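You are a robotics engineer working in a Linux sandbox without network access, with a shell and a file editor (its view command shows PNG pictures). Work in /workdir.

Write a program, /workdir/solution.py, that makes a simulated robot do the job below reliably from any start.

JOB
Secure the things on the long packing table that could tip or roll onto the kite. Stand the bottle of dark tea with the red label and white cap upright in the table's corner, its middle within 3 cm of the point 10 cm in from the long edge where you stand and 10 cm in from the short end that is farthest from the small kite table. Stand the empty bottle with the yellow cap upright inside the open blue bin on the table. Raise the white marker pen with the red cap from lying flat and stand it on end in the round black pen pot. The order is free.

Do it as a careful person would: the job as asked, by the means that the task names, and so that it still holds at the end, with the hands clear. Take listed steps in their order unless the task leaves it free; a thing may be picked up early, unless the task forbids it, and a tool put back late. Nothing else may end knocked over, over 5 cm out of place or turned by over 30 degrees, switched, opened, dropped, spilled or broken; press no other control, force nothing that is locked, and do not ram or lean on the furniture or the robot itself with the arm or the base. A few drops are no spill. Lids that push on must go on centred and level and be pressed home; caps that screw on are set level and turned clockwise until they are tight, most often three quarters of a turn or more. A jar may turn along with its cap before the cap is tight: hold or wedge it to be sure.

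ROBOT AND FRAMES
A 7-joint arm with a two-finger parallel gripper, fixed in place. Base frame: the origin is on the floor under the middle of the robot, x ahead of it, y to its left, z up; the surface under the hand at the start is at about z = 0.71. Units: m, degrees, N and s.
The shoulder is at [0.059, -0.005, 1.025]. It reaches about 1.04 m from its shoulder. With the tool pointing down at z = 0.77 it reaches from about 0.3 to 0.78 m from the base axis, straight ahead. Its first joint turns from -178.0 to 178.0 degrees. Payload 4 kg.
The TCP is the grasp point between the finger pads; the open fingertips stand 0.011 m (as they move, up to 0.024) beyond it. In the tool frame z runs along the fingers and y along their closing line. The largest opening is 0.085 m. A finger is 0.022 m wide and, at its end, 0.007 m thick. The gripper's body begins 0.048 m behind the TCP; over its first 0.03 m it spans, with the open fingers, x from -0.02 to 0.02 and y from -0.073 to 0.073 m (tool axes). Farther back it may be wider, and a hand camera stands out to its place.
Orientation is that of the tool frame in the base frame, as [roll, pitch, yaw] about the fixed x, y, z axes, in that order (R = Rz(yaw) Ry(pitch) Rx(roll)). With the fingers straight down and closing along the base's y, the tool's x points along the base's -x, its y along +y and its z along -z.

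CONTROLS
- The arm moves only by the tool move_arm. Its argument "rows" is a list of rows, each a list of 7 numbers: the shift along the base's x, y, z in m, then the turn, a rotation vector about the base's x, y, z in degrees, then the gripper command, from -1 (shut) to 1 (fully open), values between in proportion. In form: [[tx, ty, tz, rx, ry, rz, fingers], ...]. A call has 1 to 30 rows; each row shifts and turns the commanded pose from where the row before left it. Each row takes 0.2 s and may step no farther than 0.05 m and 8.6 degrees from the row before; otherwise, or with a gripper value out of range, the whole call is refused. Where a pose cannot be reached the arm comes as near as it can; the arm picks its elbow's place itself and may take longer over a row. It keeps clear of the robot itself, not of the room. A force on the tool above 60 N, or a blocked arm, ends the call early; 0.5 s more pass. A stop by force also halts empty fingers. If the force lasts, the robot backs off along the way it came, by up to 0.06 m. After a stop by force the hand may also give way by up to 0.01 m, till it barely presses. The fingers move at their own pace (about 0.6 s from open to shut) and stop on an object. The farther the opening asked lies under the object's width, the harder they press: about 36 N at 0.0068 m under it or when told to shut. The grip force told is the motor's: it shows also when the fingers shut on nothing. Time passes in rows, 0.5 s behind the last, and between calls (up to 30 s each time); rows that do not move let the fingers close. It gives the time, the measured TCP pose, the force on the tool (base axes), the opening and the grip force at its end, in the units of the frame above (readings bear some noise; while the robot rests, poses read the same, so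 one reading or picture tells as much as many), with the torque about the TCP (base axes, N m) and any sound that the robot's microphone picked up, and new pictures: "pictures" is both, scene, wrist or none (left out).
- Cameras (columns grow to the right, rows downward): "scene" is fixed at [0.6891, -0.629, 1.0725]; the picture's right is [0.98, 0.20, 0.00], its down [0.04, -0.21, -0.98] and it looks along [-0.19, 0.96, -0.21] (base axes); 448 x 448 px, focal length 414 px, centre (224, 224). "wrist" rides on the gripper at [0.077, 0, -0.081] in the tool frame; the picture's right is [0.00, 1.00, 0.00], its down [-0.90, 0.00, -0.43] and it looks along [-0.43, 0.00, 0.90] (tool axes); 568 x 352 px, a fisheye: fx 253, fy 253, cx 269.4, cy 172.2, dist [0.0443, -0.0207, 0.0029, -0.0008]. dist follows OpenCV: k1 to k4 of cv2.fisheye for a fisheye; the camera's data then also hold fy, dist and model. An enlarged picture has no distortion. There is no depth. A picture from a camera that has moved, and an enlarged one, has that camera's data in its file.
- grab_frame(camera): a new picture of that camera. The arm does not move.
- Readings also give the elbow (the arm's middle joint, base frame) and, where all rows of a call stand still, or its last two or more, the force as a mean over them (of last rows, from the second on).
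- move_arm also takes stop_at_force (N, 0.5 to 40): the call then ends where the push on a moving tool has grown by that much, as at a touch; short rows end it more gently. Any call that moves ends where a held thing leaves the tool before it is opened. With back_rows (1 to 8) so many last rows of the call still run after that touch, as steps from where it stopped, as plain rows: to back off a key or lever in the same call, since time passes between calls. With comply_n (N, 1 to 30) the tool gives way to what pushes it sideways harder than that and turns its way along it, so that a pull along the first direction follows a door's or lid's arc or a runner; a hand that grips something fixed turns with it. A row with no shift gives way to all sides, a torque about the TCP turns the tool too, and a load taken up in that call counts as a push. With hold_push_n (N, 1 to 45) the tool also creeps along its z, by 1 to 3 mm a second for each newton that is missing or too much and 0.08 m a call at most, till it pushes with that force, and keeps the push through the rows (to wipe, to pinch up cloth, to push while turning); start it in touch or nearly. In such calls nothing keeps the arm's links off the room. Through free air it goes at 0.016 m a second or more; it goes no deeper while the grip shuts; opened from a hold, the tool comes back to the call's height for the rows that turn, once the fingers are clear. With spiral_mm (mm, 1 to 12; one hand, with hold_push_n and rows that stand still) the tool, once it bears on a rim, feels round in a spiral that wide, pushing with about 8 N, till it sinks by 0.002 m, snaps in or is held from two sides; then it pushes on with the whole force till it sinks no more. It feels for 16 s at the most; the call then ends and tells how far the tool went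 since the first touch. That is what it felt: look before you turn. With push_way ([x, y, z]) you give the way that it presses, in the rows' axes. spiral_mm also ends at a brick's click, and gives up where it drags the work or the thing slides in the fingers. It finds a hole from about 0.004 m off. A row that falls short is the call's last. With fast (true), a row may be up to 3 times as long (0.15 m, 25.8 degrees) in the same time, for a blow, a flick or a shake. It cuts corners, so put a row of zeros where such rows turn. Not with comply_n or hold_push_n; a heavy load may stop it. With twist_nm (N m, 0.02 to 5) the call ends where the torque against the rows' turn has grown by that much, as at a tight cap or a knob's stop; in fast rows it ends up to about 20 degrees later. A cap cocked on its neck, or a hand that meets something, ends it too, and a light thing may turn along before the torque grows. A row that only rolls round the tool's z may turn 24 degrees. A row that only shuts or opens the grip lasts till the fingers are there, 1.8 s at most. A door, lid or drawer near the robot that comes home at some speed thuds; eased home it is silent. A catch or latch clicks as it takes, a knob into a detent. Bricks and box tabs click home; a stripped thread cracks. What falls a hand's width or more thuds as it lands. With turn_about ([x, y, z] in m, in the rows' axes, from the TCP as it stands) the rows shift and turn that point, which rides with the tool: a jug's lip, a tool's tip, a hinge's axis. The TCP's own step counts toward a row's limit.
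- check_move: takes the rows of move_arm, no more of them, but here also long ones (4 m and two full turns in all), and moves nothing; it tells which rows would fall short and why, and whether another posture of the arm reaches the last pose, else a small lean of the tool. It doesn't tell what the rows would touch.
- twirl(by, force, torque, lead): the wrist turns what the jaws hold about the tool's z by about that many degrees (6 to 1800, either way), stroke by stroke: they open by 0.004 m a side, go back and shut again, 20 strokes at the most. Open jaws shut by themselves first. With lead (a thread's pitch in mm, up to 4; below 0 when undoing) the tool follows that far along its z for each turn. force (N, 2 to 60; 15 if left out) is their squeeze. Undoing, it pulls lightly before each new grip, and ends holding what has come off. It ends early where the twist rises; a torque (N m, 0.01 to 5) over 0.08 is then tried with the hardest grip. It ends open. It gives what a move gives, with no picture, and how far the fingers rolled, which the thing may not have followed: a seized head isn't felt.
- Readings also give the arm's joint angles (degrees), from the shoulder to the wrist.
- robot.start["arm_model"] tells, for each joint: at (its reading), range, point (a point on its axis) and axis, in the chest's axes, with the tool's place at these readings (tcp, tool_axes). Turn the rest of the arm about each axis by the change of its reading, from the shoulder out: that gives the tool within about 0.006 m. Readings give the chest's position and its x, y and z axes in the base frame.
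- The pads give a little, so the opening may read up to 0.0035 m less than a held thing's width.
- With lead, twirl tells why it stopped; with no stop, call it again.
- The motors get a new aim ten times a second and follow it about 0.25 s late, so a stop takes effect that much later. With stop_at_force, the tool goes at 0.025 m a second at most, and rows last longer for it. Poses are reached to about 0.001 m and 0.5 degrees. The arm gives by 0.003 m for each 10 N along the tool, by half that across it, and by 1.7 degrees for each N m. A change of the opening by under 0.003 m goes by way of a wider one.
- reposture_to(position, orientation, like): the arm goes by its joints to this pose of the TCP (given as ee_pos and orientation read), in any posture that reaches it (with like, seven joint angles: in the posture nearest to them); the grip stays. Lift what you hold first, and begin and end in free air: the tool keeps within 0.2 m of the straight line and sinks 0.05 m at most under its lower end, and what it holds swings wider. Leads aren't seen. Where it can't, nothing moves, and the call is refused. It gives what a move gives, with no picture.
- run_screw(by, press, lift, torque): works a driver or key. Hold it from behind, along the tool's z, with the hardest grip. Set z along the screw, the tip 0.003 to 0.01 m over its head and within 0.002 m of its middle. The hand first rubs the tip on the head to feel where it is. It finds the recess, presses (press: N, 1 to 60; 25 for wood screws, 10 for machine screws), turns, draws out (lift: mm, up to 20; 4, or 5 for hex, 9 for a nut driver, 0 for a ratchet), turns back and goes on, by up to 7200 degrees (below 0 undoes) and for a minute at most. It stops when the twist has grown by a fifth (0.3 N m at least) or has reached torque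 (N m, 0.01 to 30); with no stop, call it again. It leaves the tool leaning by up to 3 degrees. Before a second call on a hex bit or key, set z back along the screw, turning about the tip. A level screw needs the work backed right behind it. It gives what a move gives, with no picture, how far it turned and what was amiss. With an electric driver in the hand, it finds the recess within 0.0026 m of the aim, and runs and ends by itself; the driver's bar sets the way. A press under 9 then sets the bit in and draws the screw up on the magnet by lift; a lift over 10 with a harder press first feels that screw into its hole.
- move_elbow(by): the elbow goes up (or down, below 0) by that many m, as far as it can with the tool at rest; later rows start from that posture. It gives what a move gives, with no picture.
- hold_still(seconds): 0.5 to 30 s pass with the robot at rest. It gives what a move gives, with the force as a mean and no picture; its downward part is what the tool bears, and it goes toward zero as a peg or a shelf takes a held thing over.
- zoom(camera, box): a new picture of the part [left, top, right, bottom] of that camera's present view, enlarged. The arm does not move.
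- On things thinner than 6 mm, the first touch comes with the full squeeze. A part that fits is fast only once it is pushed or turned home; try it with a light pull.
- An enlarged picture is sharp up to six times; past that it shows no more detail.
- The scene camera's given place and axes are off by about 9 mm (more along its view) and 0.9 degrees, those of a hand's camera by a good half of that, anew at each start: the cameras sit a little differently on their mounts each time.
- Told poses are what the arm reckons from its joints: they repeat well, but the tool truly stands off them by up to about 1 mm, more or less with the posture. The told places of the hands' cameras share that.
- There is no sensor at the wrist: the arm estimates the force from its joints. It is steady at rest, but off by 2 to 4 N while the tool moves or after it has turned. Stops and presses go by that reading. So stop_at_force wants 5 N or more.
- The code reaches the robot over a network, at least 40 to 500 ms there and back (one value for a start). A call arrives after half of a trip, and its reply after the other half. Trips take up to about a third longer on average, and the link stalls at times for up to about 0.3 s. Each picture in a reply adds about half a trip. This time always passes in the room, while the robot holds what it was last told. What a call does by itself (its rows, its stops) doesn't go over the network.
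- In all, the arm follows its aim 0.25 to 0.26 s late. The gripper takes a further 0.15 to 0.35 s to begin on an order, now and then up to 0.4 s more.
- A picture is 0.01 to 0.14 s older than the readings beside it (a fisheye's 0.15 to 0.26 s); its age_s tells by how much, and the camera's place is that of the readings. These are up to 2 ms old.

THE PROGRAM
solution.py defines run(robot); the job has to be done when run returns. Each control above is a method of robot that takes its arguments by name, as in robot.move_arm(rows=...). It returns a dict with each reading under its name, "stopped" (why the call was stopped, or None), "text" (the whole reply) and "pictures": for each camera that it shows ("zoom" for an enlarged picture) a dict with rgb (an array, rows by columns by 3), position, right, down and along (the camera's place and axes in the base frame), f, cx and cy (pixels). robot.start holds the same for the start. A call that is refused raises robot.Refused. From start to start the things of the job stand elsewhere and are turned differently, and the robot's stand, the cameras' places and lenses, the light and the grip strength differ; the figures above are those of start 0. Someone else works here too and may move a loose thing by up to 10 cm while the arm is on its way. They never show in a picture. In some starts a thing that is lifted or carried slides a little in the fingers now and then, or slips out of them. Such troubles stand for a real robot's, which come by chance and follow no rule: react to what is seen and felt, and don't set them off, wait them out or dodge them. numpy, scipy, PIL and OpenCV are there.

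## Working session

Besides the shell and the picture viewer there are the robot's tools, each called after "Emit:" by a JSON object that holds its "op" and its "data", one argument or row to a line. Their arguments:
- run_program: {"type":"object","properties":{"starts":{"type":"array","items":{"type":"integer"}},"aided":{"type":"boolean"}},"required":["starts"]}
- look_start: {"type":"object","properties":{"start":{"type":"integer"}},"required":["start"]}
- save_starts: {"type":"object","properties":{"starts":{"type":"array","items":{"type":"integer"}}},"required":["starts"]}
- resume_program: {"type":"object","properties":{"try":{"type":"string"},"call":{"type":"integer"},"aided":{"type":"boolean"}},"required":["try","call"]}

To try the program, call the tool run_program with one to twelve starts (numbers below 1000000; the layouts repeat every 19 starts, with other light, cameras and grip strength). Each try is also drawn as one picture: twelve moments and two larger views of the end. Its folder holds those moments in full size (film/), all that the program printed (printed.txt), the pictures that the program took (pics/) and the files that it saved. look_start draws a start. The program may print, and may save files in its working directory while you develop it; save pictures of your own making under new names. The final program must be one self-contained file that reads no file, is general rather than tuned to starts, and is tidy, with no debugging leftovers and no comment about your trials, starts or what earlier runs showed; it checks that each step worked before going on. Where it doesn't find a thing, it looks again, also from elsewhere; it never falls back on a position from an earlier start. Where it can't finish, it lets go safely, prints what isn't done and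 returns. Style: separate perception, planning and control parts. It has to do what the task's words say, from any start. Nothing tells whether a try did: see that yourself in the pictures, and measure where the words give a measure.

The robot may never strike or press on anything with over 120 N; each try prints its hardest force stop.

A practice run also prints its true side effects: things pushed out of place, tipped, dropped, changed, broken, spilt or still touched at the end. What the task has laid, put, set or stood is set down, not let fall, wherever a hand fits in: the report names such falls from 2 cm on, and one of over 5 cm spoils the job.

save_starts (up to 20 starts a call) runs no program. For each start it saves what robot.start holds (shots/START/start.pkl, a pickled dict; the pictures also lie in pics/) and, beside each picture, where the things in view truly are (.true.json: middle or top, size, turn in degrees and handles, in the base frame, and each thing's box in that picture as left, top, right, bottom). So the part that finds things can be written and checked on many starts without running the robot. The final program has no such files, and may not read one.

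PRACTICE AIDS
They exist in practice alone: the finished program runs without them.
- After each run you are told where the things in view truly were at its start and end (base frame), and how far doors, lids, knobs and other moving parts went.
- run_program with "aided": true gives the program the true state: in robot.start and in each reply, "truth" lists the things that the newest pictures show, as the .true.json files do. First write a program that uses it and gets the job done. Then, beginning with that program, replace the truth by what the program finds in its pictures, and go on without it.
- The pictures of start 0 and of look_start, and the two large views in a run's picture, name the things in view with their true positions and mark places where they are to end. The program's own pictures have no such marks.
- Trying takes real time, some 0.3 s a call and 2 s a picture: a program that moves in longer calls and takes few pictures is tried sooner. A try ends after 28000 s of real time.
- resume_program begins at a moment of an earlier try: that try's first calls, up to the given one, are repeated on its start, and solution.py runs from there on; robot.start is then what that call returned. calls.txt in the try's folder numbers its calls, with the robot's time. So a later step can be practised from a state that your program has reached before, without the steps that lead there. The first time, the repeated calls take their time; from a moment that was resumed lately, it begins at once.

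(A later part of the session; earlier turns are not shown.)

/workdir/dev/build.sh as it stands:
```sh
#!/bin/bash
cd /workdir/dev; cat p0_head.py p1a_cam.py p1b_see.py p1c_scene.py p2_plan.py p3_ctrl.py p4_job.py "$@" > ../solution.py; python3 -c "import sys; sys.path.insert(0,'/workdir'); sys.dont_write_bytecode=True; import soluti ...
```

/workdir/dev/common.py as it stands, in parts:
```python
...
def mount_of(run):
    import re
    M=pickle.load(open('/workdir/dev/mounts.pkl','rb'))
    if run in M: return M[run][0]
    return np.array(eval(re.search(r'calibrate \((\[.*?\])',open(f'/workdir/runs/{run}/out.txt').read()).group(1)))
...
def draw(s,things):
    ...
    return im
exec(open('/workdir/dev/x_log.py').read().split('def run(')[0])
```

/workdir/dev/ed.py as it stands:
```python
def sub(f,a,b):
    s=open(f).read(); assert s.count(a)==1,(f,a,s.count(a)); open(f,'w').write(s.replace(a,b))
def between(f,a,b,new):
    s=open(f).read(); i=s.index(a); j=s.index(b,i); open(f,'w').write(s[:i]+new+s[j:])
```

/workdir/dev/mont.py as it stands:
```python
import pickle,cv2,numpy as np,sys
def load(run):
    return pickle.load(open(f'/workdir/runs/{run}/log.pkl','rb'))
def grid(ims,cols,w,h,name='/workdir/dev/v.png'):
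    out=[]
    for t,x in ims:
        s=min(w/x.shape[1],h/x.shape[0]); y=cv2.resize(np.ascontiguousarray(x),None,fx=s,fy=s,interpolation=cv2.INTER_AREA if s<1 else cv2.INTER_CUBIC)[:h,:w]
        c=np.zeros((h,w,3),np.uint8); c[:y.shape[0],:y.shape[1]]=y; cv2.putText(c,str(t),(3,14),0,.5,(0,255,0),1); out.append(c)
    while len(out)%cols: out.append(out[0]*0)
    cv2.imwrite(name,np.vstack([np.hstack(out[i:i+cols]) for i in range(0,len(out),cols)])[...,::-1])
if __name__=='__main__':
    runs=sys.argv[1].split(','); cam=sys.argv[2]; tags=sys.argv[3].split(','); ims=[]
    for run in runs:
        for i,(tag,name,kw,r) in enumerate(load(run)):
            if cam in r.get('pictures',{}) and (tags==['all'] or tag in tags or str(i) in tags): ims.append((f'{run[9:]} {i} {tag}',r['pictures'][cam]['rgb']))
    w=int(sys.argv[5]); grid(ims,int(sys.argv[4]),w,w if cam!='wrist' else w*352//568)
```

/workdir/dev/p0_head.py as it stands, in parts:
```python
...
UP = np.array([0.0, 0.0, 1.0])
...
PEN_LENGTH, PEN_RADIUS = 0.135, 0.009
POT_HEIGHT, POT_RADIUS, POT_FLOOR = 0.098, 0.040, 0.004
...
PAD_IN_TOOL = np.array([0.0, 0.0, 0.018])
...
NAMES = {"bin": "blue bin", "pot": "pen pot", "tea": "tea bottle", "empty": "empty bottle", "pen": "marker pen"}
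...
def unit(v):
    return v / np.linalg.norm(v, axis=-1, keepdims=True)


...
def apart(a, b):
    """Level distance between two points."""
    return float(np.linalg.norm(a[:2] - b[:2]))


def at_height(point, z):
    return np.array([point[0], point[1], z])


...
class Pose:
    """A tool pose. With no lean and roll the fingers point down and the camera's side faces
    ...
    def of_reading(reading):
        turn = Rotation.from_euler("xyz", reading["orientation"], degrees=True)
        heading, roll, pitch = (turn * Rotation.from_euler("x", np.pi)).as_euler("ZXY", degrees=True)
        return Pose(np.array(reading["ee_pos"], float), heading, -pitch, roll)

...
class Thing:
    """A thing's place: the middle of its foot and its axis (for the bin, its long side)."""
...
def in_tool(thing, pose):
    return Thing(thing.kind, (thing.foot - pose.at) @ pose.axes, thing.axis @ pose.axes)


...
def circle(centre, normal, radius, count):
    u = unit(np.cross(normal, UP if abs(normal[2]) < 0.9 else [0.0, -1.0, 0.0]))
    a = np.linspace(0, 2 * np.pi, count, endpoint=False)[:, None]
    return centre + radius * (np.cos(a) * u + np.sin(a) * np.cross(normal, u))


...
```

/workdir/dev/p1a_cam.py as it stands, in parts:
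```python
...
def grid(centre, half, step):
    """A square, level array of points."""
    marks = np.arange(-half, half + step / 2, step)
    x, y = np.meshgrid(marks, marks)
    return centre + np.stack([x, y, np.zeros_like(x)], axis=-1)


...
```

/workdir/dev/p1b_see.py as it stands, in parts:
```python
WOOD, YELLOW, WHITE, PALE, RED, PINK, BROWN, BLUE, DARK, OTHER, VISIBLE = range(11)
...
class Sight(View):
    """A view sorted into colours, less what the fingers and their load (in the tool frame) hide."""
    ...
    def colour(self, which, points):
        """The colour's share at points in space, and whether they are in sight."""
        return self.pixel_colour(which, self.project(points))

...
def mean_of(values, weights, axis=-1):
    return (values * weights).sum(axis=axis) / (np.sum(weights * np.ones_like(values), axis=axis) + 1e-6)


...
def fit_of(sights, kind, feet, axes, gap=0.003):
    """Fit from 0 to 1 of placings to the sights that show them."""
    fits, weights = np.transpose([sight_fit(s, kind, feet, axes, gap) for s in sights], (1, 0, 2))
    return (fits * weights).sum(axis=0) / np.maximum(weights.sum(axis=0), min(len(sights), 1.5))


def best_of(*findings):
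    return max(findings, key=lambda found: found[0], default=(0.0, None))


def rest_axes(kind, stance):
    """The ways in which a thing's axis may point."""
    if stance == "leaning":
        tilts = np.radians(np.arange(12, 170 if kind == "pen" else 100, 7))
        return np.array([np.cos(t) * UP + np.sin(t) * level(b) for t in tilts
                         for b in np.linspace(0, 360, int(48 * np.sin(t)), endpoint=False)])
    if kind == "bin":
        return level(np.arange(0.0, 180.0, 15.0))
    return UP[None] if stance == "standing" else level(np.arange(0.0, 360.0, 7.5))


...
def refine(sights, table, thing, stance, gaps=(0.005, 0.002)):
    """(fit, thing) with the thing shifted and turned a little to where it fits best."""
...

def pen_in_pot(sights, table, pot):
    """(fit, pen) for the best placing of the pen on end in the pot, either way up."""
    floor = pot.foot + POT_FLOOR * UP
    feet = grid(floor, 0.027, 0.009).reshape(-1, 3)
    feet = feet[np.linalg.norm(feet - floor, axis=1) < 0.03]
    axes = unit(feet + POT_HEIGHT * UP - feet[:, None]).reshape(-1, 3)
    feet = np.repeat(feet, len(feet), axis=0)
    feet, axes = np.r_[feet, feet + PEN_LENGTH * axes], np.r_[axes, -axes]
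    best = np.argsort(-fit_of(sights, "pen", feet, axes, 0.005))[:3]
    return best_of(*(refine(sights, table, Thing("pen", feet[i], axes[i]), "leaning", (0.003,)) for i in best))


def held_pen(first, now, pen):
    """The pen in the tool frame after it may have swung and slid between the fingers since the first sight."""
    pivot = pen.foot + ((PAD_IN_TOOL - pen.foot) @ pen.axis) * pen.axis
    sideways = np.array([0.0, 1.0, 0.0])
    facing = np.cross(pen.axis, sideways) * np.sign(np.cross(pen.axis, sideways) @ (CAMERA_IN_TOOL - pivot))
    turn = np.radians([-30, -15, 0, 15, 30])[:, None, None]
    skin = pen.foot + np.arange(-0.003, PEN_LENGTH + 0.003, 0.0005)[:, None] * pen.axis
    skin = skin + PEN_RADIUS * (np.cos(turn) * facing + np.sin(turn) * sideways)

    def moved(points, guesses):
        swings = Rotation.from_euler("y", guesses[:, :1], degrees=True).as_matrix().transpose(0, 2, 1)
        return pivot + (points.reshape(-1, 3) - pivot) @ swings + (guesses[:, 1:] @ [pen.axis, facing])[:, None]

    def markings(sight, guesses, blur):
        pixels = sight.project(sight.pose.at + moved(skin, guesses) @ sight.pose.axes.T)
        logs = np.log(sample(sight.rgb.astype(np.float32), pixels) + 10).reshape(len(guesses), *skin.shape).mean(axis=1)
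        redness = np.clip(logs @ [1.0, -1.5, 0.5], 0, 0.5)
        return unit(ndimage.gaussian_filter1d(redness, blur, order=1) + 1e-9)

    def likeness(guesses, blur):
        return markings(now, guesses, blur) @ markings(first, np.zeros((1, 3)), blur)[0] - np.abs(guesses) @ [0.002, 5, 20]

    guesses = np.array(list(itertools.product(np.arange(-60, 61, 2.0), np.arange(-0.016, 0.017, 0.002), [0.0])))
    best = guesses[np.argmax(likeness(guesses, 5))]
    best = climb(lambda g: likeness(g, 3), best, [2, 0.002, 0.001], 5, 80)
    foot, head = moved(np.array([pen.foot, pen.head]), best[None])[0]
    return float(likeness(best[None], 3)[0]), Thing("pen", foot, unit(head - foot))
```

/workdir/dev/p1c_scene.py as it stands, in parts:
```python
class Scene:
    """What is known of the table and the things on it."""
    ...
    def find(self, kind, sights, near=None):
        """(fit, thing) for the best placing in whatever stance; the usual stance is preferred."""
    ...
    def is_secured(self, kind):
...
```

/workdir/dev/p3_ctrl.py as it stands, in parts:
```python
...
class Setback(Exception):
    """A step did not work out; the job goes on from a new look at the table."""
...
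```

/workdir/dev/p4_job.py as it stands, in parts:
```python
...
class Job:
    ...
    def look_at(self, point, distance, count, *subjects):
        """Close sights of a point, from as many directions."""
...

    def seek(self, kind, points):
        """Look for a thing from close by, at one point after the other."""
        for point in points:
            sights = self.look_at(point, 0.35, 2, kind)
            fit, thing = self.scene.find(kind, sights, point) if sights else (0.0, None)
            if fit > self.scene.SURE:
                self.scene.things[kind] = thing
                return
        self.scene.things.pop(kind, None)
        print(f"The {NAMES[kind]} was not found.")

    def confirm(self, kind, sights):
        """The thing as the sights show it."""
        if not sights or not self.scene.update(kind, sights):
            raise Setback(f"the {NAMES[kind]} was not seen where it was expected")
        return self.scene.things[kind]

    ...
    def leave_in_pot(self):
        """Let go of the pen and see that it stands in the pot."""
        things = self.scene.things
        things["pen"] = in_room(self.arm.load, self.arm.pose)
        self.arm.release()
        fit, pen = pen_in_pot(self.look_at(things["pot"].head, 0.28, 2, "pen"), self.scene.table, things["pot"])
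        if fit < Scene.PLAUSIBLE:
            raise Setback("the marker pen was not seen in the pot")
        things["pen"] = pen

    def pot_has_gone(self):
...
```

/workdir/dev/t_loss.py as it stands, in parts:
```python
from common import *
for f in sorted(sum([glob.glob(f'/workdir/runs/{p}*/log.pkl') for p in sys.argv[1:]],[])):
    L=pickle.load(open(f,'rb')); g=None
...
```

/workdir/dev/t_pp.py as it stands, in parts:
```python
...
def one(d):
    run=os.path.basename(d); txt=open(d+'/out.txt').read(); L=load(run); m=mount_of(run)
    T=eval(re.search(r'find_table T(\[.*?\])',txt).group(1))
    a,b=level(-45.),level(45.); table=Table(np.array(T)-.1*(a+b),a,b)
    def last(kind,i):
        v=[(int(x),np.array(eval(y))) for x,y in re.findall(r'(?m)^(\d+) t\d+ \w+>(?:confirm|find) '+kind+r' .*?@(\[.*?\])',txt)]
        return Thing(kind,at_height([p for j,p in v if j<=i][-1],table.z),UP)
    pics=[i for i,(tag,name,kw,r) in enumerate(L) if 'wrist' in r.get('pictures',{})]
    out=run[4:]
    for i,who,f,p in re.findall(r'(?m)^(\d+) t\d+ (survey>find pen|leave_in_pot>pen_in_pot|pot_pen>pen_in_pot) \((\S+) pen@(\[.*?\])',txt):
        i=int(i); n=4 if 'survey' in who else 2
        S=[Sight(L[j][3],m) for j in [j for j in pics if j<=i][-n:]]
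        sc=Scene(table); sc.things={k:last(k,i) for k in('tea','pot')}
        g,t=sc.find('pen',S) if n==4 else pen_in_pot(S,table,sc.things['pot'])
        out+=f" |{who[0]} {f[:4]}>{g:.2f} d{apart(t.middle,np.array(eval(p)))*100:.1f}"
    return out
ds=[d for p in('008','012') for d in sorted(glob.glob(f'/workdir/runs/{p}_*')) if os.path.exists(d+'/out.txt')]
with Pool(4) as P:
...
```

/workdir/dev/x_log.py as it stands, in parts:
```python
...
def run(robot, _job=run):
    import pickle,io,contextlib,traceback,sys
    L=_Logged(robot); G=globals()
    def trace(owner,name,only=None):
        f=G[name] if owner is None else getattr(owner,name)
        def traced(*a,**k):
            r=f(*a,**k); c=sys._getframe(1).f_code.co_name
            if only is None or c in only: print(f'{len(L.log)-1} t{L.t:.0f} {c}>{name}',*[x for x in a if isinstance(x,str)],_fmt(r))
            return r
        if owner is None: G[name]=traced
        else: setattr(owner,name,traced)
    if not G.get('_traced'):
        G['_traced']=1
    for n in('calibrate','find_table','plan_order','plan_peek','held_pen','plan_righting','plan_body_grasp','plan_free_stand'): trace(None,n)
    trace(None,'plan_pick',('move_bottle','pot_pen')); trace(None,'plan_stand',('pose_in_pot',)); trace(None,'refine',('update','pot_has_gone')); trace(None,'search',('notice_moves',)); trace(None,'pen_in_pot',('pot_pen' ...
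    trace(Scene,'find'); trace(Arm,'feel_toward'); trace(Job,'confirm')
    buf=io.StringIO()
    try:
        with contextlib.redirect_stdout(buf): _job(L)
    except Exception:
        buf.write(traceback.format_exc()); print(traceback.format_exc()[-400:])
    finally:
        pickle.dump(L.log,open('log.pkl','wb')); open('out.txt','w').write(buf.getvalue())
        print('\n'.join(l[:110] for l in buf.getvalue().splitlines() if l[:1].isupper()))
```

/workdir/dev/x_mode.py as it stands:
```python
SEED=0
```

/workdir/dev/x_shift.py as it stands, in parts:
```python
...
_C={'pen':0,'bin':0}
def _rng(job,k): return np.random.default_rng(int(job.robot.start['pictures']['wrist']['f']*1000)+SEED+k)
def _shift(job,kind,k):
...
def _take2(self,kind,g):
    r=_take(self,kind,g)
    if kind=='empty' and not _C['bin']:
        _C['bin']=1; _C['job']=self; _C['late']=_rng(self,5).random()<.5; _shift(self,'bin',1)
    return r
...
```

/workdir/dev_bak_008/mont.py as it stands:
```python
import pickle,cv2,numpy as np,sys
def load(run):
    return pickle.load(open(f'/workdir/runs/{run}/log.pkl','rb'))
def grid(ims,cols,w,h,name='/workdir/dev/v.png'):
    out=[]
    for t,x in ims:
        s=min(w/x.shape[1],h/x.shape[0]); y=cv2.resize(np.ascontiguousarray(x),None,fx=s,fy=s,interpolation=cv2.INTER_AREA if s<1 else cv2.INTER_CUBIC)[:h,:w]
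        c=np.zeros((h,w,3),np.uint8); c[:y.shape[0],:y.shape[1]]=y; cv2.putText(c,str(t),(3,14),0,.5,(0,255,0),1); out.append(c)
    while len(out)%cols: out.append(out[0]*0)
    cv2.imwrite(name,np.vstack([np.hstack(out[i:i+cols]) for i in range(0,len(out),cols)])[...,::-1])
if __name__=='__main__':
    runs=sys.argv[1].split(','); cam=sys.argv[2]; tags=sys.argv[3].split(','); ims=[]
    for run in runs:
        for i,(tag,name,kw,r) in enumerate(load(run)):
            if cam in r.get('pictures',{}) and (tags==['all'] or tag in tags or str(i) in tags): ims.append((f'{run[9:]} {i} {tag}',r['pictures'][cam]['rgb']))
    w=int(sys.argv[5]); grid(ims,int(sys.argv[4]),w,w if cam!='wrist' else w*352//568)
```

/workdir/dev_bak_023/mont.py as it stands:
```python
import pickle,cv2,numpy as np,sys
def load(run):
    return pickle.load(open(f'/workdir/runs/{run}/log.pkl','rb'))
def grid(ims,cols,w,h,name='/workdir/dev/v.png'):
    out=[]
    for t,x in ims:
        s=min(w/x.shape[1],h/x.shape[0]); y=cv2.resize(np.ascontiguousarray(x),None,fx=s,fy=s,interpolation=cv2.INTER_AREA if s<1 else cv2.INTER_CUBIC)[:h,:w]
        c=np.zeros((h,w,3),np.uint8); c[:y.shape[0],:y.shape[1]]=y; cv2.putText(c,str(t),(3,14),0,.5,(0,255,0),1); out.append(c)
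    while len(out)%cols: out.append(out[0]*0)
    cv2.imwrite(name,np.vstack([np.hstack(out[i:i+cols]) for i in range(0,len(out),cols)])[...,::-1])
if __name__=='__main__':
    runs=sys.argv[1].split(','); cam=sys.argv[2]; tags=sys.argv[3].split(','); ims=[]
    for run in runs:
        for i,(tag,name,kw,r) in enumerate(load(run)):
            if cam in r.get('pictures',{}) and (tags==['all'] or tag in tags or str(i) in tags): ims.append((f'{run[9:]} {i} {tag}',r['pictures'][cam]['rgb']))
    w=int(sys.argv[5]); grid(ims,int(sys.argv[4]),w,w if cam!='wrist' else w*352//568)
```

```bash
cd /workdir/dev && python3 - <<'E'
from common import *
L=load('024_start14')
for i in range(146,200):
    tag,name,kw,r=L[i]
    if name=='zoom' or 'survey' in tag or 'inspect' in tag: continue
    print(i,tag[-30:],r['gripper_width'],r['grip_force'],r['force'],r.get('heard',''))
E
grep -n -i "crack" ../runs/024_start14/out.txt | cut -c1-200
```

```text
146 .hoist_bottle._take2.take.look 0.0804 0.1 [0.1, 2.0, 0.6] 
147 bottle._take2.take.feel_toward 0.0804 0.0 [-0.2, -1.0, -1.8] 
148 bottle._take2.take.feel_toward 0.0804 0.1 [0.3, 0.0, 1.9] 
149 bottle._take2.take.feel_toward 0.0804 0.8 [0.3, 1.6, -0.5] 
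150 ottle._take2.take.grip.squeeze 0.0804 0.2 [-1.5, 0.9, -2.2] 
151 ottle._take2.take.grip.squeeze 0.0684 6.3 [-1.0, -1.2, 3.6] 
152 ottle._take2.take.grip.squeeze 0.0676 10.0 [-1.1, -0.2, 4.3] 
153 ottle._take2.take.grip.squeeze 0.0676 9.5 [-1.1, -0.5, 4.1] 
154 ght_bottle.hoist_bottle.travel 0.0648 0.1 [-1.6, 0.3, -0.5] 
155 withdraw.rise 0.0648 0.1 [0.0, -0.3, -1.7] 
171 ottle._take2.take.go_to.travel 0.0804 0.0 [-0.3, 0.5, -0.8] 
172 .hoist_bottle._take2.take.look 0.0804 0.0 [-0.7, -0.1, -1.4] 
173 bottle._take2.take.feel_toward 0.0804 0.1 [-0.1, -0.5, 3.5] 
174 ottle._take2.take.grip.squeeze 0.0804 0.1 [-0.2, 0.2, -0.4] 
175 ottle._take2.take.grip.squeeze 0.0672 2.1 [0.5, 0.9, 1.4] 
176 ottle._take2.take.grip.squeeze 0.0652 0.1 [0.3, -0.6, 0.7] 
177 ottle._take2.take.grip.squeeze 0.0644 0.0 [-0.3, -0.9, 0.9] 
178 ottle._take2.take.grip.squeeze 0.0636 1.0 [-0.4, -1.0, 0.7] 
179 ottle._take2.take.grip.squeeze 0.0632 1.9 [0.2, -0.8, 1.0] 
180 ottle._take2.take.grip.squeeze 0.0624 4.7 [-0.1, -0.4, 2.1] 
181 ottle._take2.take.grip.squeeze 0.0612 3.5 [-0.5, 0.6, 1.3] 
182 ottle._take2.take.grip.squeeze 0.0592 0.0 [0.3, -0.5, 1.7] 
183 ottle._take2.take.grip.squeeze 0.0588 0.8 [-0.6, 0.0, 1.5] 
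184 ottle._take2.take.grip.squeeze 0.0576 3.8 [-0.1, 0.3, 1.9] 
185 ottle._take2.take.grip.squeeze 0.0572 0.0 [0.1, 0.7, 2.4] crack
186 ottle._take2.take.grip.squeeze 0.056 3.0 [-0.2, 0.5, 1.8] 
187 ottle._take2.take.grip.squeeze 0.0556 5.1 [-0.3, 0.2, 2.3] 
188 ottle._take2.take.grip.squeeze 0.0552 6.4 [-0.1, 0.1, 2.0] 
189 ottle._take2.take.grip.squeeze 0.0544 9.6 [0.1, 0.3, 2.1] 
190 ottle._take2.take.grip.squeeze 0.0544 10.3 [0.1, 0.2, 2.2] 
191 ght_bottle.hoist_bottle.travel 0.0544 10.0 [0.1, -0.6, -0.3] 
192 ttle.hoist_bottle.go_to.travel 0.0544 10.1 [-0.4, -1.1, 0.9] 
193 ttle._lower2.lower.feel_toward 0.0544 9.4 [-1.4, -0.2, 0.2] 
194 ttle._lower2.lower.feel_toward 0.0544 9.8 [0.5, 0.0, 1.1] 
195 _bottle.leave_standing.release 0.0748 0.1 [0.2, 0.1, -0.6] 
196 _bottle.leave_standing.release 0.0748 0.0 [0.3, 2.4, -1.4] 
161:   [call 185 right_bottle.hoist_bottle._take2.take.grip.squeeze t 494.7 stopped in row 4: the held thing left the too crack [0.7495, 0.1253, 0.8008] 0.0572 [0.1, 0.7, 2.4] ]
```

```bash
cd /workdir/dev && python3 - <<'E'
from ed import *
f='p1b_see.py'
between(f,'def pen_in_pot(','def held_pen(','''def pen_at_pot(sights, table, pot):
    """(fit, pen) for the best placing of the pen on end, either way up, in the pot or close beside it."""
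    def best_between(lows, highs):
        axes = unit(highs - lows[:, None]).reshape(-1, 3)
        feet = np.repeat(lows, len(highs), axis=0)
        feet, axes = np.r_[feet, feet + PEN_LENGTH * axes], np.r_[axes, -axes]
        best = np.argsort(-fit_of(sights, "pen", feet, axes, 0.005))[:3]
        return best_of(*(refine(sights, table, Thing("pen", feet[i], axes[i]), "leaning", (0.003,)) for i in best))

    points = grid(pot.foot + POT_FLOOR * UP, 0.108, 0.009).reshape(-1, 3)
    radii = np.linalg.norm((points - pot.foot)[:, :2], axis=1)
    within, beside = points[radii < POT_RADIUS - PEN_RADIUS], points[radii > POT_RADIUS + PEN_RADIUS / 2]
    fit, pen = best_between(within, within + POT_HEIGHT * UP)
    top = max(pen.foot, pen.head, key=lambda end: end[2])
    rival = best_between(beside[np.linalg.norm(beside - top, axis=1) < 1.1 * PEN_LENGTH], grid(top, 0.006, 0.006).reshape(-1, 3))
    return rival if rival[0] > fit + 0.04 else (fit, pen)


''')
import re
for g in('p1c_scene.py','p4_job.py','x_log.py','t_pp.py'):
    s=open(g).read()
    s=s.replace('pen_in_pot(','pen_at_pot(').replace("None,'pen_in_pot'","None,'pen_at_pot'"); open(g,'w').write(s)
sub('p4_job.py','''        if fit < Scene.PLAUSIBLE:
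            raise Setback("the marker pen was not seen in the pot")
        things["pen"] = pen
''','''        if fit > Scene.PLAUSIBLE:
            things["pen"] = pen
        if fit <= Scene.PLAUSIBLE or not self.scene.is_secured("pen"):
            raise Setback("the marker pen was not seen in the pot")
''')
sub('t_pp.py',"for p in('008','012')","for p in sys.argv[1:]")
sub('t_pp.py',"(survey>find pen|","(survey>find pen|seek>find pen|")
sub('t_pp.py',"""out+=f" |{who[0]} {f[:4]}>{g:.2f} d{apart(t.middle,np.array(eval(p)))*100:.1f}\"""","""sc.things['pen']=t
        if apart(np.array(eval(p)),sc.things['pot'].foot)<.06: out+=f" |{who[:2]} {f[:4]}>{g:.2f} {'in' if sc.is_secured('pen') else 'OUT'}\"""")
E
python3 t_pp.py 008 012 023 024
```

```text
start21 |po 0.62>0.63 in |su 0.39>0.39 in |se 0.67>0.67 in
start22 |po 0.74>0.73 in |su 0.69>0.69 in
start23 |po 0.71>0.71 in |su 0.65>0.66 in
start24 |po 0.68>0.65 in |su 0.70>0.70 in
start25 |po 0.72>0.72 in |su 0.56>0.55 in
start26 |po 0.70>0.68 in |su 0.60>0.60 in
start27 |su 0.41>0.39 in
start28 |po 0.74>0.73 in |su 0.58>0.58 in
start29 |po 0.73>0.73 in |su 0.58>0.58 in
start30 |po 0.60>0.61 in |su 0.31>0.30 in |se 0.68>0.68 in
start31 |su 0.71>0.71 in |su 0.70>0.70 in
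start32 |po 0.60>0.60 in |su 0.53>0.52 in
start38 |le 0.67>0.67 in |su 0.56>0.53 in
start39 |le 0.69>0.69 in |su 0.59>0.60 in
start40 |le 0.61>0.62 in |su 0.35>0.35 in |se 0.66>0.66 in
start41 |le 0.75>0.73 in |su 0.72>0.71 in
start42 |le 0.65>0.65 in |su 0.57>0.58 in
start43 |le 0.56>0.50 in |su 0.75>0.75 in |su 0.75>0.75 in
start44 |le 0.73>0.73 in |su 0.51>0.50 in
start45 |le 0.66>0.67 in |su 0.61>0.57 in
start46 |su 0.51>0.49 in
start47 |le 0.74>0.73 in |su 0.54>0.55 in
start48 |le 0.74>0.73 in |su 0.62>0.63 in
start49 |le 0.61>0.61 in |su 0.34>0.34 in |se 0.68>0.69 in
start12 |le 0.08>0.20 OUT |su 0.44>0.42 OUT |su 0.42>0.42 OUT |su 0.43>0.41 OUT |le 0.79>0.79 in |su 0.69>0.69 in
start13 |le 0.18>0.18 in |su 0.24>0.31 OUT |le 0.67>0.79 in |su 0.56>0.52 in
start14 |le 0.42>0.59 OUT |le 0.64>0.64 in |su 0.53>0.53 in
start16 |le 0.58>0.67 OUT |su 0.36>0.28 in |su 0.36>0.29 in |se 0.03>0.03 in |se 0.57>0.58 in
start3 |le 0.50>0.64 OUT
start5 |le 0.08>0.19 OUT |su 0.32>0.32 in |se 0.22>0.66 OUT |se 0.57>0.65 OUT |se 0.17>0.33 OUT |se 0.21>0.37 OUT |se 0.58>0.61 OUT |le 0.53>0.49 in |su 0.63>0.64 in
start13 |le 0.17>0.19 in |su 0.28>0.28 in |se 0.16>0.06 in |se 0.20>0.23 in |le 0.57>0.57 in |su 0.51>0.52 in
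start14 |le 0.64>0.65 in |su 0.49>0.49 in |su 0.49>0.49 in |su 0.47>0.48 in
start16 |le 0.55>0.67 OUT |su 0.28>0.28 in |se 0.03>0.03 in |se 0.51>0.52 in
start3 |le 0.70>0.71 in |su 0.59>0.59 in
start5 |le 0.64>0.64 in |su 0.74>0.74 in
```

```bash
cd /workdir/dev && python3 - <<'E'
from ed import *
sub('p1b_see.py','''        tilts = np.radians(np.arange(12, 170 if kind == "pen" else 100, 7))
''','''        tilts = np.radians(np.linspace(0, 180, 27) if kind == "pen" else np.arange(12, 100, 7))
''')
sub('p1b_see.py','int(48 * np.sin(t)), endpoint','max(1, int(48 * np.sin(t))), endpoint')
between('p4_job.py','    def seek(','    def confirm(','''    def look_for(self, kind, point):
        sights = self.look_at(point, 0.35, 2, kind)
        return self.scene.find(kind, sights, point) if sights else (0.0, None)

    def seek(self, kind, points):
        """Look for a thing from close by, at one point after the other, and make sure of it from right above."""
        for point in points:
            fit, thing = self.look_for(kind, point)
            if fit > Scene.PLAUSIBLE and apart(thing.middle, point) > 0.06:
                fit, thing = self.look_for(kind, thing.middle)
            if fit > Scene.SURE:
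                self.scene.things[kind] = thing
                return
        self.scene.things.pop(kind, None)
        print(f"The {NAMES[kind]} was not found.")

''')
sub('x_shift.py',"if kind=='empty' and not _C['bin']:","if kind=='empty' and BIN_TOO and not _C['bin']:")
open('x_mode.py','w').write('SEED,BIN_TOO=3,False\n')
E
sed -i "s/default_rng(int(job.robot.start\['pictures'\]\['wrist'\]\['f'\]\*1000)+SEED+k)/default_rng(int(abs(job.mount[0])*1e7)+SEED+k)/" x_shift.py; ./build.sh x_log.py x_shift.py x_mode.py
```

```text
ok 3.13.1
```

Emit:
{"op": "run_program", "data": {
  "starts": [16,13,1,8,10,0,7,18],
  "aided": true
}}

```text
start 16: the program ran to its end; ended at 489 s after 191 calls; force stops 0; side effects: pen pot was pushed out of place; picture: runs/025_start16/film.png
truly, at the start (base frame, m): empty bottle middle [0.36, 0.328, 0.823], turned -155.0 degrees; packing table front top [0.714, 0.064, 0.71], turned -45.0 degrees; empty bottle middle [0.537, 0.193, 0.823], turned -163.0 degrees; parts bin top [0.712, 0.024, 0.714], turned -109.0 degrees; marker pen middle [0.596, 0.41, 0.719], turned 42.0 degrees; pen pot middle [0.425, 0.46, 0.759], turned -28.0 degrees; lid middle [0.537, 0.193, 0.932], turned -163.0 degrees; lid middle [0.36, 0.328, 0.932], turned -155.0 degrees; bin marked CLIPS middle [0.712, 0.024, 0.772], turned -109.0 degrees
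truly, at the end (base frame, m): empty bottle middle [0.233, 0.499, 0.823], turned -132.0 degrees; empty bottle middle [0.713, 0.022, 0.827], turned 178.0 degrees; marker pen middle [0.421, 0.463, 0.776], turned -49.0 degrees; pen pot middle [0.385, 0.506, 0.759], turned -35.0 degrees; lid middle [0.233, 0.499, 0.932], turned -132.0 degrees
Looking again, since the empty bottle is no longer between the fingers.
Looking again, since the marker pen was not seen in the pot.
Looking again, since the hand found no room to grasp the marker pen.
Both bottles and the pen stand in their places.

start 13: the program ran to its end; ended at 291 s after 111 calls; force stops 0; side effects: none; picture: runs/025_start13/film.png
truly, at the start (base frame, m): empty bottle middle [0.504, 0.144, 0.823], turned 79.0 degrees; packing table front top [0.679, 0.099, 0.71], turned -45.0 degrees; empty bottle middle [0.462, 0.273, 0.823], turned -129.0 degrees; marker pen middle [0.476, 0.482, 0.719], turned 5.0 degrees; pen pot middle [0.308, 0.436, 0.759], turned -69.0 degrees; lid middle [0.504, 0.144, 0.932], turned 79.0 degrees; lid middle [0.462, 0.273, 0.932], turned -129.0 degrees; bin marked CLIPS middle [0.739, 0.107, 0.772], turned 31.0 degrees
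truly, at the end (base frame, m): empty bottle middle [0.198, 0.537, 0.823], turned 136.0 degrees; packing table front top [0.679, 0.099, 0.71], turned -45.0 degrees; empty bottle middle [0.736, 0.109, 0.827], turned -154.0 degrees; marker pen middle [0.306, 0.437, 0.781], turned -105.0 degrees; pen pot middle [0.308, 0.436, 0.759], turned -69.0 degrees; lid middle [0.198, 0.537, 0.932], turned 136.0 degrees
Looking again, since the marker pen is no longer where it was.
Both bottles and the pen stand in their places.

start 1: the program ran to its end; ended at 312 s after 120 calls; force stops 0; side effects: none; picture: runs/025_start1/film.png
truly, at the start (base frame, m): empty bottle middle [0.483, 0.404, 0.823], turned -54.0 degrees; packing table front top [0.714, 0.135, 0.71], turned -45.0 degrees; empty bottle middle [0.601, 0.147, 0.823], turned 112.0 degrees; marker pen middle [0.688, 0.442, 0.719], turned 123.0 degrees; pen pot middle [0.31, 0.489, 0.759], turned -123.0 degrees; lid middle [0.601, 0.147, 0.932], turned 112.0 degrees; lid middle [0.483, 0.404, 0.932], turned -54.0 degrees
truly, at the end (base frame, m): empty bottle middle [0.233, 0.571, 0.823], turned -27.0 degrees; packing table front top [0.714, 0.135, 0.71], turned -45.0 degrees; empty bottle middle [0.819, 0.218, 0.827], turned 112.0 degrees; parts bin top [0.816, 0.22, 0.714], turned -133.0 degrees; marker pen middle [0.309, 0.494, 0.781], turned 180.0 degrees; pen pot middle [0.31, 0.49, 0.759], turned -123.0 degrees; lid middle [0.233, 0.571, 0.932], turned -27.0 degrees
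Looking again, since the marker pen is no longer between the fingers.
Both bottles and the pen stand in their places.

start 8: the program ran to its end; ended at 223 s after 90 calls; force stops 0; side effects: none; picture: runs/025_start8/film.png
truly, at the start (base frame, m): empty bottle middle [0.478, 0.296, 0.823], turned -173.0 degrees; packing table front top [0.679, 0.099, 0.71], turned -45.0 degrees; empty bottle middle [0.481, 0.46, 0.823], turned 47.0 degrees; parts bin top [0.64, 0.142, 0.714], turned 119.0 degrees; marker pen middle [0.631, 0.425, 0.719], turned 123.0 degrees; pen pot middle [0.285, 0.408, 0.759], turned 68.0 degrees; lid middle [0.478, 0.296, 0.932], turned -173.0 degrees; bin marked CLIPS middle [0.64, 0.142, 0.772], turned 119.0 degrees
truly, at the end (base frame, m): empty bottle middle [0.199, 0.534, 0.823], turned -132.0 degrees; packing table front top [0.679, 0.099, 0.71], turned -45.0 degrees; empty bottle middle [0.626, 0.134, 0.827], turned 12.0 degrees; marker pen middle [0.288, 0.409, 0.781], turned 130.0 degrees; pen pot middle [0.285, 0.408, 0.759], turned 68.0 degrees; lid middle [0.199, 0.534, 0.932], turned -132.0 degrees
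Both bottles and the pen stand in their places.

start 10: the program ran to its end; ended at 388 s after 153 calls; force stops 0; side effects: none; picture: runs/025_start10/film.png
truly, at the start (base frame, m): empty bottle middle [0.326, 0.344, 0.823], turned -26.0 degrees; empty bottle middle [0.498, 0.184, 0.823], turned 135.0 degrees; marker pen middle [0.592, 0.455, 0.719], turned -42.0 degrees; pen pot middle [0.413, 0.432, 0.759], turned 32.0 degrees; lid middle [0.498, 0.184, 0.932], turned 135.0 degrees; lid middle [0.326, 0.344, 0.932], turned -26.0 degrees
truly, at the end (base frame, m): empty bottle middle [0.232, 0.499, 0.823], turned -7.0 degrees; empty bottle middle [0.699, 0.023, 0.827], turned 114.0 degrees; marker pen middle [0.406, 0.446, 0.779], turned -61.0 degrees; pen pot middle [0.412, 0.432, 0.759], turned 32.0 degrees; lid middle [0.232, 0.499, 0.932], turned -7.0 degrees
Looking again, since the marker pen is no longer between the fingers.
Looking again, since the pen pot was not seen where it was expected.
Looking again, since the marker pen is no longer between the fingers.
Both bottles and the pen stand in their places.

start 0: the program ran to its end; ended at 207 s after 88 calls; force stops 0; side effects: none; picture: runs/025_start0/film.png
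truly, at the start (base frame, m): empty bottle middle [0.479, 0.263, 0.823], turned 132.0 degrees; packing table front top [0.643, 0.135, 0.71], turned -45.0 degrees; empty bottle middle [0.474, 0.392, 0.823], turned 153.0 degrees; marker pen middle [0.497, 0.524, 0.719], turned 138.0 degrees; pen pot middle [0.259, 0.514, 0.759], turned 162.0 degrees; lid middle [0.479, 0.263, 0.932], turned 132.0 degrees; lid middle [0.474, 0.392, 0.932], turned 153.0 degrees; bin marked CLIPS middle [0.704, 0.136, 0.772], turned 179.0 degrees
truly, at the end (base frame, m): empty bottle middle [0.161, 0.573, 0.823], turned -180.0 degrees; packing table front top [0.643, 0.135, 0.71], turned -45.0 degrees; empty bottle middle [0.705, 0.133, 0.827], turned 121.0 degrees; marker pen middle [0.258, 0.515, 0.781], turned 152.0 degrees; pen pot middle [0.259, 0.514, 0.759], turned 162.0 degrees; lid middle [0.161, 0.573, 0.932], turned -180.0 degrees
Both bottles and the pen stand in their places.

start 7: the program ran to its end; ended at 426 s after 153 calls; force stops 0; side effects: none; picture: runs/025_start7/film.png
truly, at the start (base frame, m): empty bottle middle [0.288, 0.344, 0.823], turned 28.0 degrees; packing table front top [0.643, 0.064, 0.71], turned -45.0 degrees; empty bottle middle [0.502, 0.193, 0.823], turned 43.0 degrees; marker pen middle [0.523, 0.388, 0.719], turned 125.0 degrees; pen pot middle [0.247, 0.589, 0.759], turned -96.0 degrees; lid middle [0.288, 0.344, 0.932], turned 28.0 degrees
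truly, at the end (base frame, m): empty bottle middle [0.162, 0.5, 0.823], turned 55.0 degrees; packing table front top [0.643, 0.064, 0.71], turned -45.0 degrees; empty bottle middle [0.752, -0.053, 0.827], turned 15.0 degrees; marker pen middle [0.245, 0.591, 0.781], turned -8.0 degrees; pen pot middle [0.247, 0.589, 0.759], turned -96.0 degrees; lid middle [0.752, -0.053, 0.936], turned 15.0 degrees; bin marked CLIPS middle [0.755, -0.042, 0.772], turned 165.0 degrees
Looking again, since the pen pot was not seen where it was expected.
Looking again, since the marker pen is no longer where it was.
Looking again, since the tea bottle is no longer between the fingers.
Both bottles and the pen stand in their places.

start 18: the program ran to its end; ended at 336 s after 127 calls; force stops 0; side effects: none; picture: runs/025_start18/film.png
truly, at the start (base frame, m): empty bottle middle [0.307, 0.327, 0.823], turned -40.0 degrees; packing table front top [0.679, 0.099, 0.71], turned -45.0 degrees; empty bottle middle [0.595, 0.096, 0.823], turned -140.0 degrees; parts bin top [0.783, -0.028, 0.714], turned -105.0 degrees; marker pen middle [0.575, 0.456, 0.719], turned -46.0 degrees; pen pot middle [0.317, 0.467, 0.759], turned -39.0 degrees; lid middle [0.595, 0.096, 0.932], turned -140.0 degrees; lid middle [0.307, 0.327, 0.932], turned -40.0 degrees
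truly, at the end (base frame, m): empty bottle middle [0.197, 0.535, 0.823], turned -17.0 degrees; packing table front top [0.679, 0.099, 0.71], turned -45.0 degrees; empty bottle middle [0.784, -0.026, 0.827], turned -152.0 degrees; marker pen middle [0.319, 0.466, 0.781], turned 133.0 degrees; pen pot middle [0.317, 0.467, 0.759], turned -39.0 degrees; lid middle [0.197, 0.535, 0.932], turned -17.0 degrees
Looking again, since the marker pen was not seen where it was expected.
Looking again, since the pen pot was not seen where it was expected.
Both bottles and the pen stand in their places.
```

```bash
cd /workdir/runs && sed -n '/SABOTAGE shift pot/,$p' 025_start16/out.txt | grep -v "update>" | cut -c1-150 | grep "pen\|pot\|Look" | head -50
```

```text
   SABOTAGE shift pot [-0.085  0.05   0.   ]
63 t165 pose_in_pot>plan_stand (0.001 P[0.32, 0.515, 0.832]/t103l-70r-0)
   [call 66 pot_pen.feel_toward t 176.8 stopped in row 18: the force on the tool chan  [0.3201, 0.5152, 0.8287] 0.0167 [0.4, -1.6, -0.9] ]
66 t177 pot_pen>feel_toward -0.003
67 t178 pot_has_gone>refine standing (0.028 pot@[0.363, 0.505, 0.759])
71 t188 notice_moves>search pot standing (0.822 pot@[0.424, 0.46, 0.759])
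73 t191 leave_in_pot>pen_at_pot (0.041 pen@[0.418, 0.46, 0.771]/b-104e52)
Looking again, since the marker pen was not seen in the pot.
82 t217 survey>find pot (0.568 pot@[0.425, 0.46, 0.759])
82 t217 survey>find pen (0.398 pen@[0.322, 0.538, 0.776]/b-59e63)
86 t235 look_for>find pen (0.496 pen@[0.337, 0.504, 0.78]/b-100e-84)
86 t235 next_step>plan_order (tea pen)
100 t269 next_step>plan_order (pen)
102 t274 inspect>confirm pot pot@[0.425, 0.461, 0.759]
106 t282 inspect>confirm pen pen@[0.336, 0.508, 0.78]/b-154e-87
106 t282 pot_pen>plan_pick pen (inf None pen@[0.425, 0.461, 0.782])
Looking again, since the hand found no room to grasp the marker pen.
115 t308 survey>find pot (0.546 pot@[0.425, 0.46, 0.759])
115 t308 survey>find pen (0.219 pen@[0.29, 0.577, 0.719]/b126e0)
119 t327 look_for>find pen (0.482 pen@[0.35, 0.486, 0.778]/b116e67)
123 t336 look_for>find pen (0.029 pen@[0.407, 0.474, 0.774]/b-100e-58)
127 t344 look_for>find pen (0.209 pen@[0.375, 0.511, 0.719]/b2e0)
131 t352 look_for>find pen (0.254 pen@[0.345, 0.518, 0.78]/b120e-81)
135 t361 look_for>find pen (0.206 pen@[0.375, 0.53, 0.719]/b26e0)
139 t371 look_for>find pen (0.031 pen@[0.437, 0.481, 0.776]/b-46e-63)
143 t380 look_for>find pen (0.313 pen@[0.357, 0.489, 0.77]/b-52e51)
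147 t388 look_for>find pen (0.541 pen@[0.334, 0.537, 0.778]/b-82e67)
147 t388 next_step>plan_order (pen)
149 t392 inspect>confirm pot pot@[0.424, 0.461, 0.759]
153 t398 inspect>confirm pen pen@[0.338, 0.54, 0.777]/b-90e65
153 t398 pot_pen>plan_pick pen (1.848 GP[0.338, 0.523, 0.833]/t28l-15r0 pen@[0.424, 0.461, 0.782])
159 t413 pose_in_pot>plan_stand (0.649 P[0.419, 0.467, 0.838]/t74l-40r0)
159 t413 hover_over_pot>plan_peek P[0.363, 0.425, 0.956]/t72l-20r0
161 t417 check_held_pen>held_pen (0.995 pen@[0.031, 0.0, 0.049]/b180e-50)
161 t417 hover_over_pot>confirm pot pot@[0.423, 0.461, 0.759]
161 t417 pose_in_pot>plan_stand (0.358 P[0.419, 0.467, 0.839]/t74l-40r-0)
163 t420 check_held_pen>held_pen (0.991 pen@[0.031, 0.0, 0.049]/b180e-50)
163 t420 pose_in_pot>plan_stand (0.336 P[0.419, 0.467, 0.839]/t74l-40r-0)
166 t431 pot_pen>feel_toward -0.007
167 t432 pot_has_gone>refine standing (0.640 pot@[0.404, 0.484, 0.759])
168 t435 pose_in_pot>plan_stand (0.336 P[0.419, 0.467, 0.839]/t74l-40r-0)
168 t435 hover_over_pot>plan_peek P[0.363, 0.425, 0.957]/t72l-20r0
170 t438 check_held_pen>held_pen (0.997 pen@[0.03, 0.0, 0.049]/b180e-50)
170 t438 hover_over_pot>confirm pot pot@[0.404, 0.483, 0.759]
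170 t438 pose_in_pot>plan_stand (0.647 P[0.399, 0.489, 0.838]/t74l-40r-0)
172 t442 check_held_pen>held_pen (0.974 pen@[0.033, 0.0, 0.05]/b180e-49)
172 t442 pose_in_pot>plan_stand (0.791 P[0.399, 0.489, 0.841]/t74l-41r-0)
175 t452 pot_pen>feel_toward -0.007
176 t453 pot_has_gone>refine standing (0.472 pot@[0.396, 0.495, 0.759])
182 t465 leave_in_pot>pen_at_pot (0.568 pen@[0.392, 0.509, 0.774]/b-62e59)
```

View /workdir/runs/025_start16/film.png

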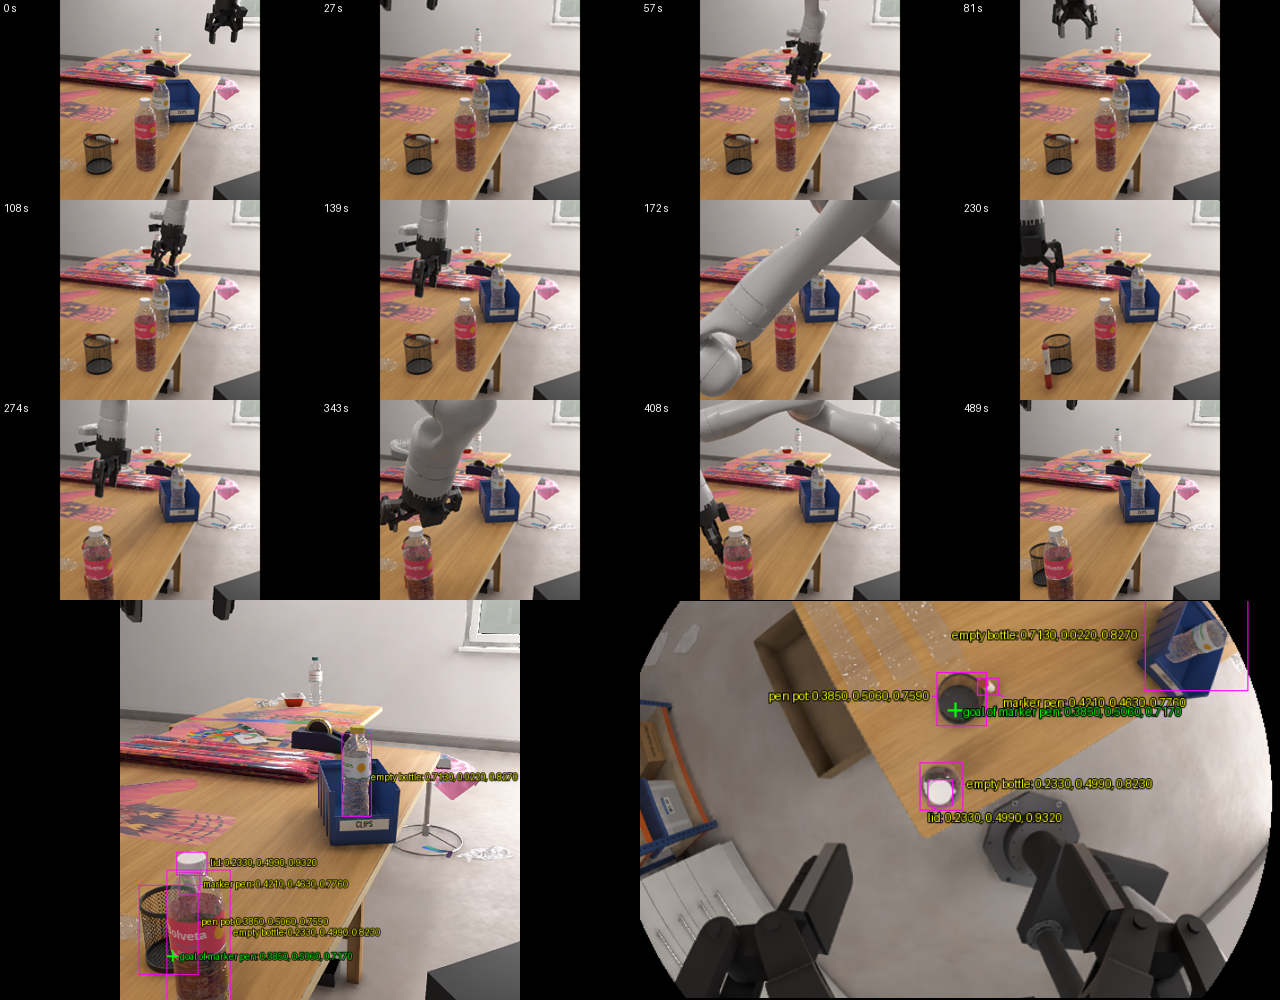

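```bash
cd /workdir/dev && cat > t_rim.py <<'E'
from common import *
import re
from multiprocessing import Pool
def one(d):
    run=os.path.basename(d); L=load(run); m=mount_of(run); out=[]; txt=open(d+'/out.txt').read()
    pots=[(int(x),np.array(eval(y))) for x,y in re.findall(r'(?m)^(\d+) t\d+ \w+>confirm pot pot@(\[.*?\])',txt)]
    for i,(tag,name,kw,r) in enumerate(L):
        if 'wrist' in r.get('pictures',{}) and ('still_there' in tag or 'pot_has_gone' in tag):
            pot=Thing('pot',[p for j,p in pots if j<=i][-1]-POT_HEIGHT/2*UP,UP)
            pose=Pose.of_reading(r); g=pose.at+pose.axes@(PAD_IN_TOOL+[0,0,.003])
            s=Sight(r,m,in_tool(Thing('pen',g-.114*UP,UP),pose))
            here=Thing('pot',at_height(g,pot.foot[2]),UP)
            f=rim_shown(s,here)
            out.append((run,pose.lean,apart(g,pot.foot),f,draw(s,[here])))
    return out
def rim_shown(sight,pot):
    rims=grid(pot.head-.002*UP,.009,.0015).reshape(-1,1,3)
    rims=np.concatenate([rims+dz*UP for dz in np.arange(-.003,.0031,.001)])+circle(np.zeros(3),UP,POT_RADIUS,40)
    (on,a),(above,b)=sight.colour(DARK,rims),sight.colour(DARK,rims+.006*UP)
    v=mean_of(np.clip(on-above,0,None),a&b); i=v.argmax()
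    return v[i],(a&b)[i].mean()
ds=[d for p in('008','012','023','024','025') for d in sorted(glob.glob(f'/workdir/runs/{p}_*')) if os.path.exists(d+'/out.txt')]
with Pool(4) as P: R=[x for o in P.map(one,ds) for x in o]
for name,sel in(('in',lambda r:r[2]<.015),('out',lambda r:r[2]>=.015)):
    print(name,' '.join(f"l{r[1]:.0f}:{r[3][0]:.2f}/{r[3][1]:.1f}"+(f"({r[2]*100:.0f})" if name=='out' else '') for r in sorted(R,key=lambda r:r[1]) if sel(r)))
ims=[r[4] for r in sorted(R,key=lambda r:r[2]) if r[1]<-65]
im=np.concatenate([np.concatenate(x,1) for x in(ims[:3],ims[-3:])]); cv2.imwrite('v.png',cv2.resize(im[...,::-1],None,fx=.7,fy=.7))
E
python3 t_rim.py
```

```text
in l-82:0.45/0.7 l-71:0.53/0.6 l-71:0.63/0.7 l-70:0.54/0.5 l-69:0.47/0.7 l-61:0.96/0.5 l-61:0.88/0.5 l-61:0.97/0.5 l-61:0.90/0.5 l-57:0.84/0.6 l-51:0.76/0.5 l-51:0.68/0.6 l-51:0.97/0.5 l-51:0.69/0.6 l-51:0.77/0.7 l-51:0.58/0.6 l-51:0.76/0.5 l-51:0.76/0.5 l-51:0.84/0.6 l-50:0.67/0.5 l-50:0.77/0.6 l-50:0.65/0.7 l-50:0.74/0.6 l-50:0.73/0.7 l-50:0.73/0.5 l-49:0.92/0.4 l-48:0.74/0.6 l-48:0.63/0.6 l-48:0.77/0.7 l-47:0.73/0.6 l-46:0.74/0.6 l-42:0.79/0.7 l-42:0.70/0.7 l-41:0.29/0.6 l-40:0.27/0.7 l-32:0.84/0.6 l54:0.94/0.5 l70:0.99/0.1
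out l-81:0.25/0.3(5) l-81:0.25/0.3(5) l-72:0.46/0.4(8) l-71:0.29/0.5(9) l-71:0.20/0.5(5) l-71:0.20/0.6(5) l-70:0.47/0.4(5) l-70:0.22/0.7(10) l-70:0.55/0.5(5) l-60:0.60/0.4(6) l-60:0.74/0.5(7) l-51:0.69/0.5(5) l-51:0.56/0.5(5) l-50:0.71/0.5(5) l-50:0.59/0.4(6) l-43:0.31/0.5(5) l-41:0.27/0.5(5)
```

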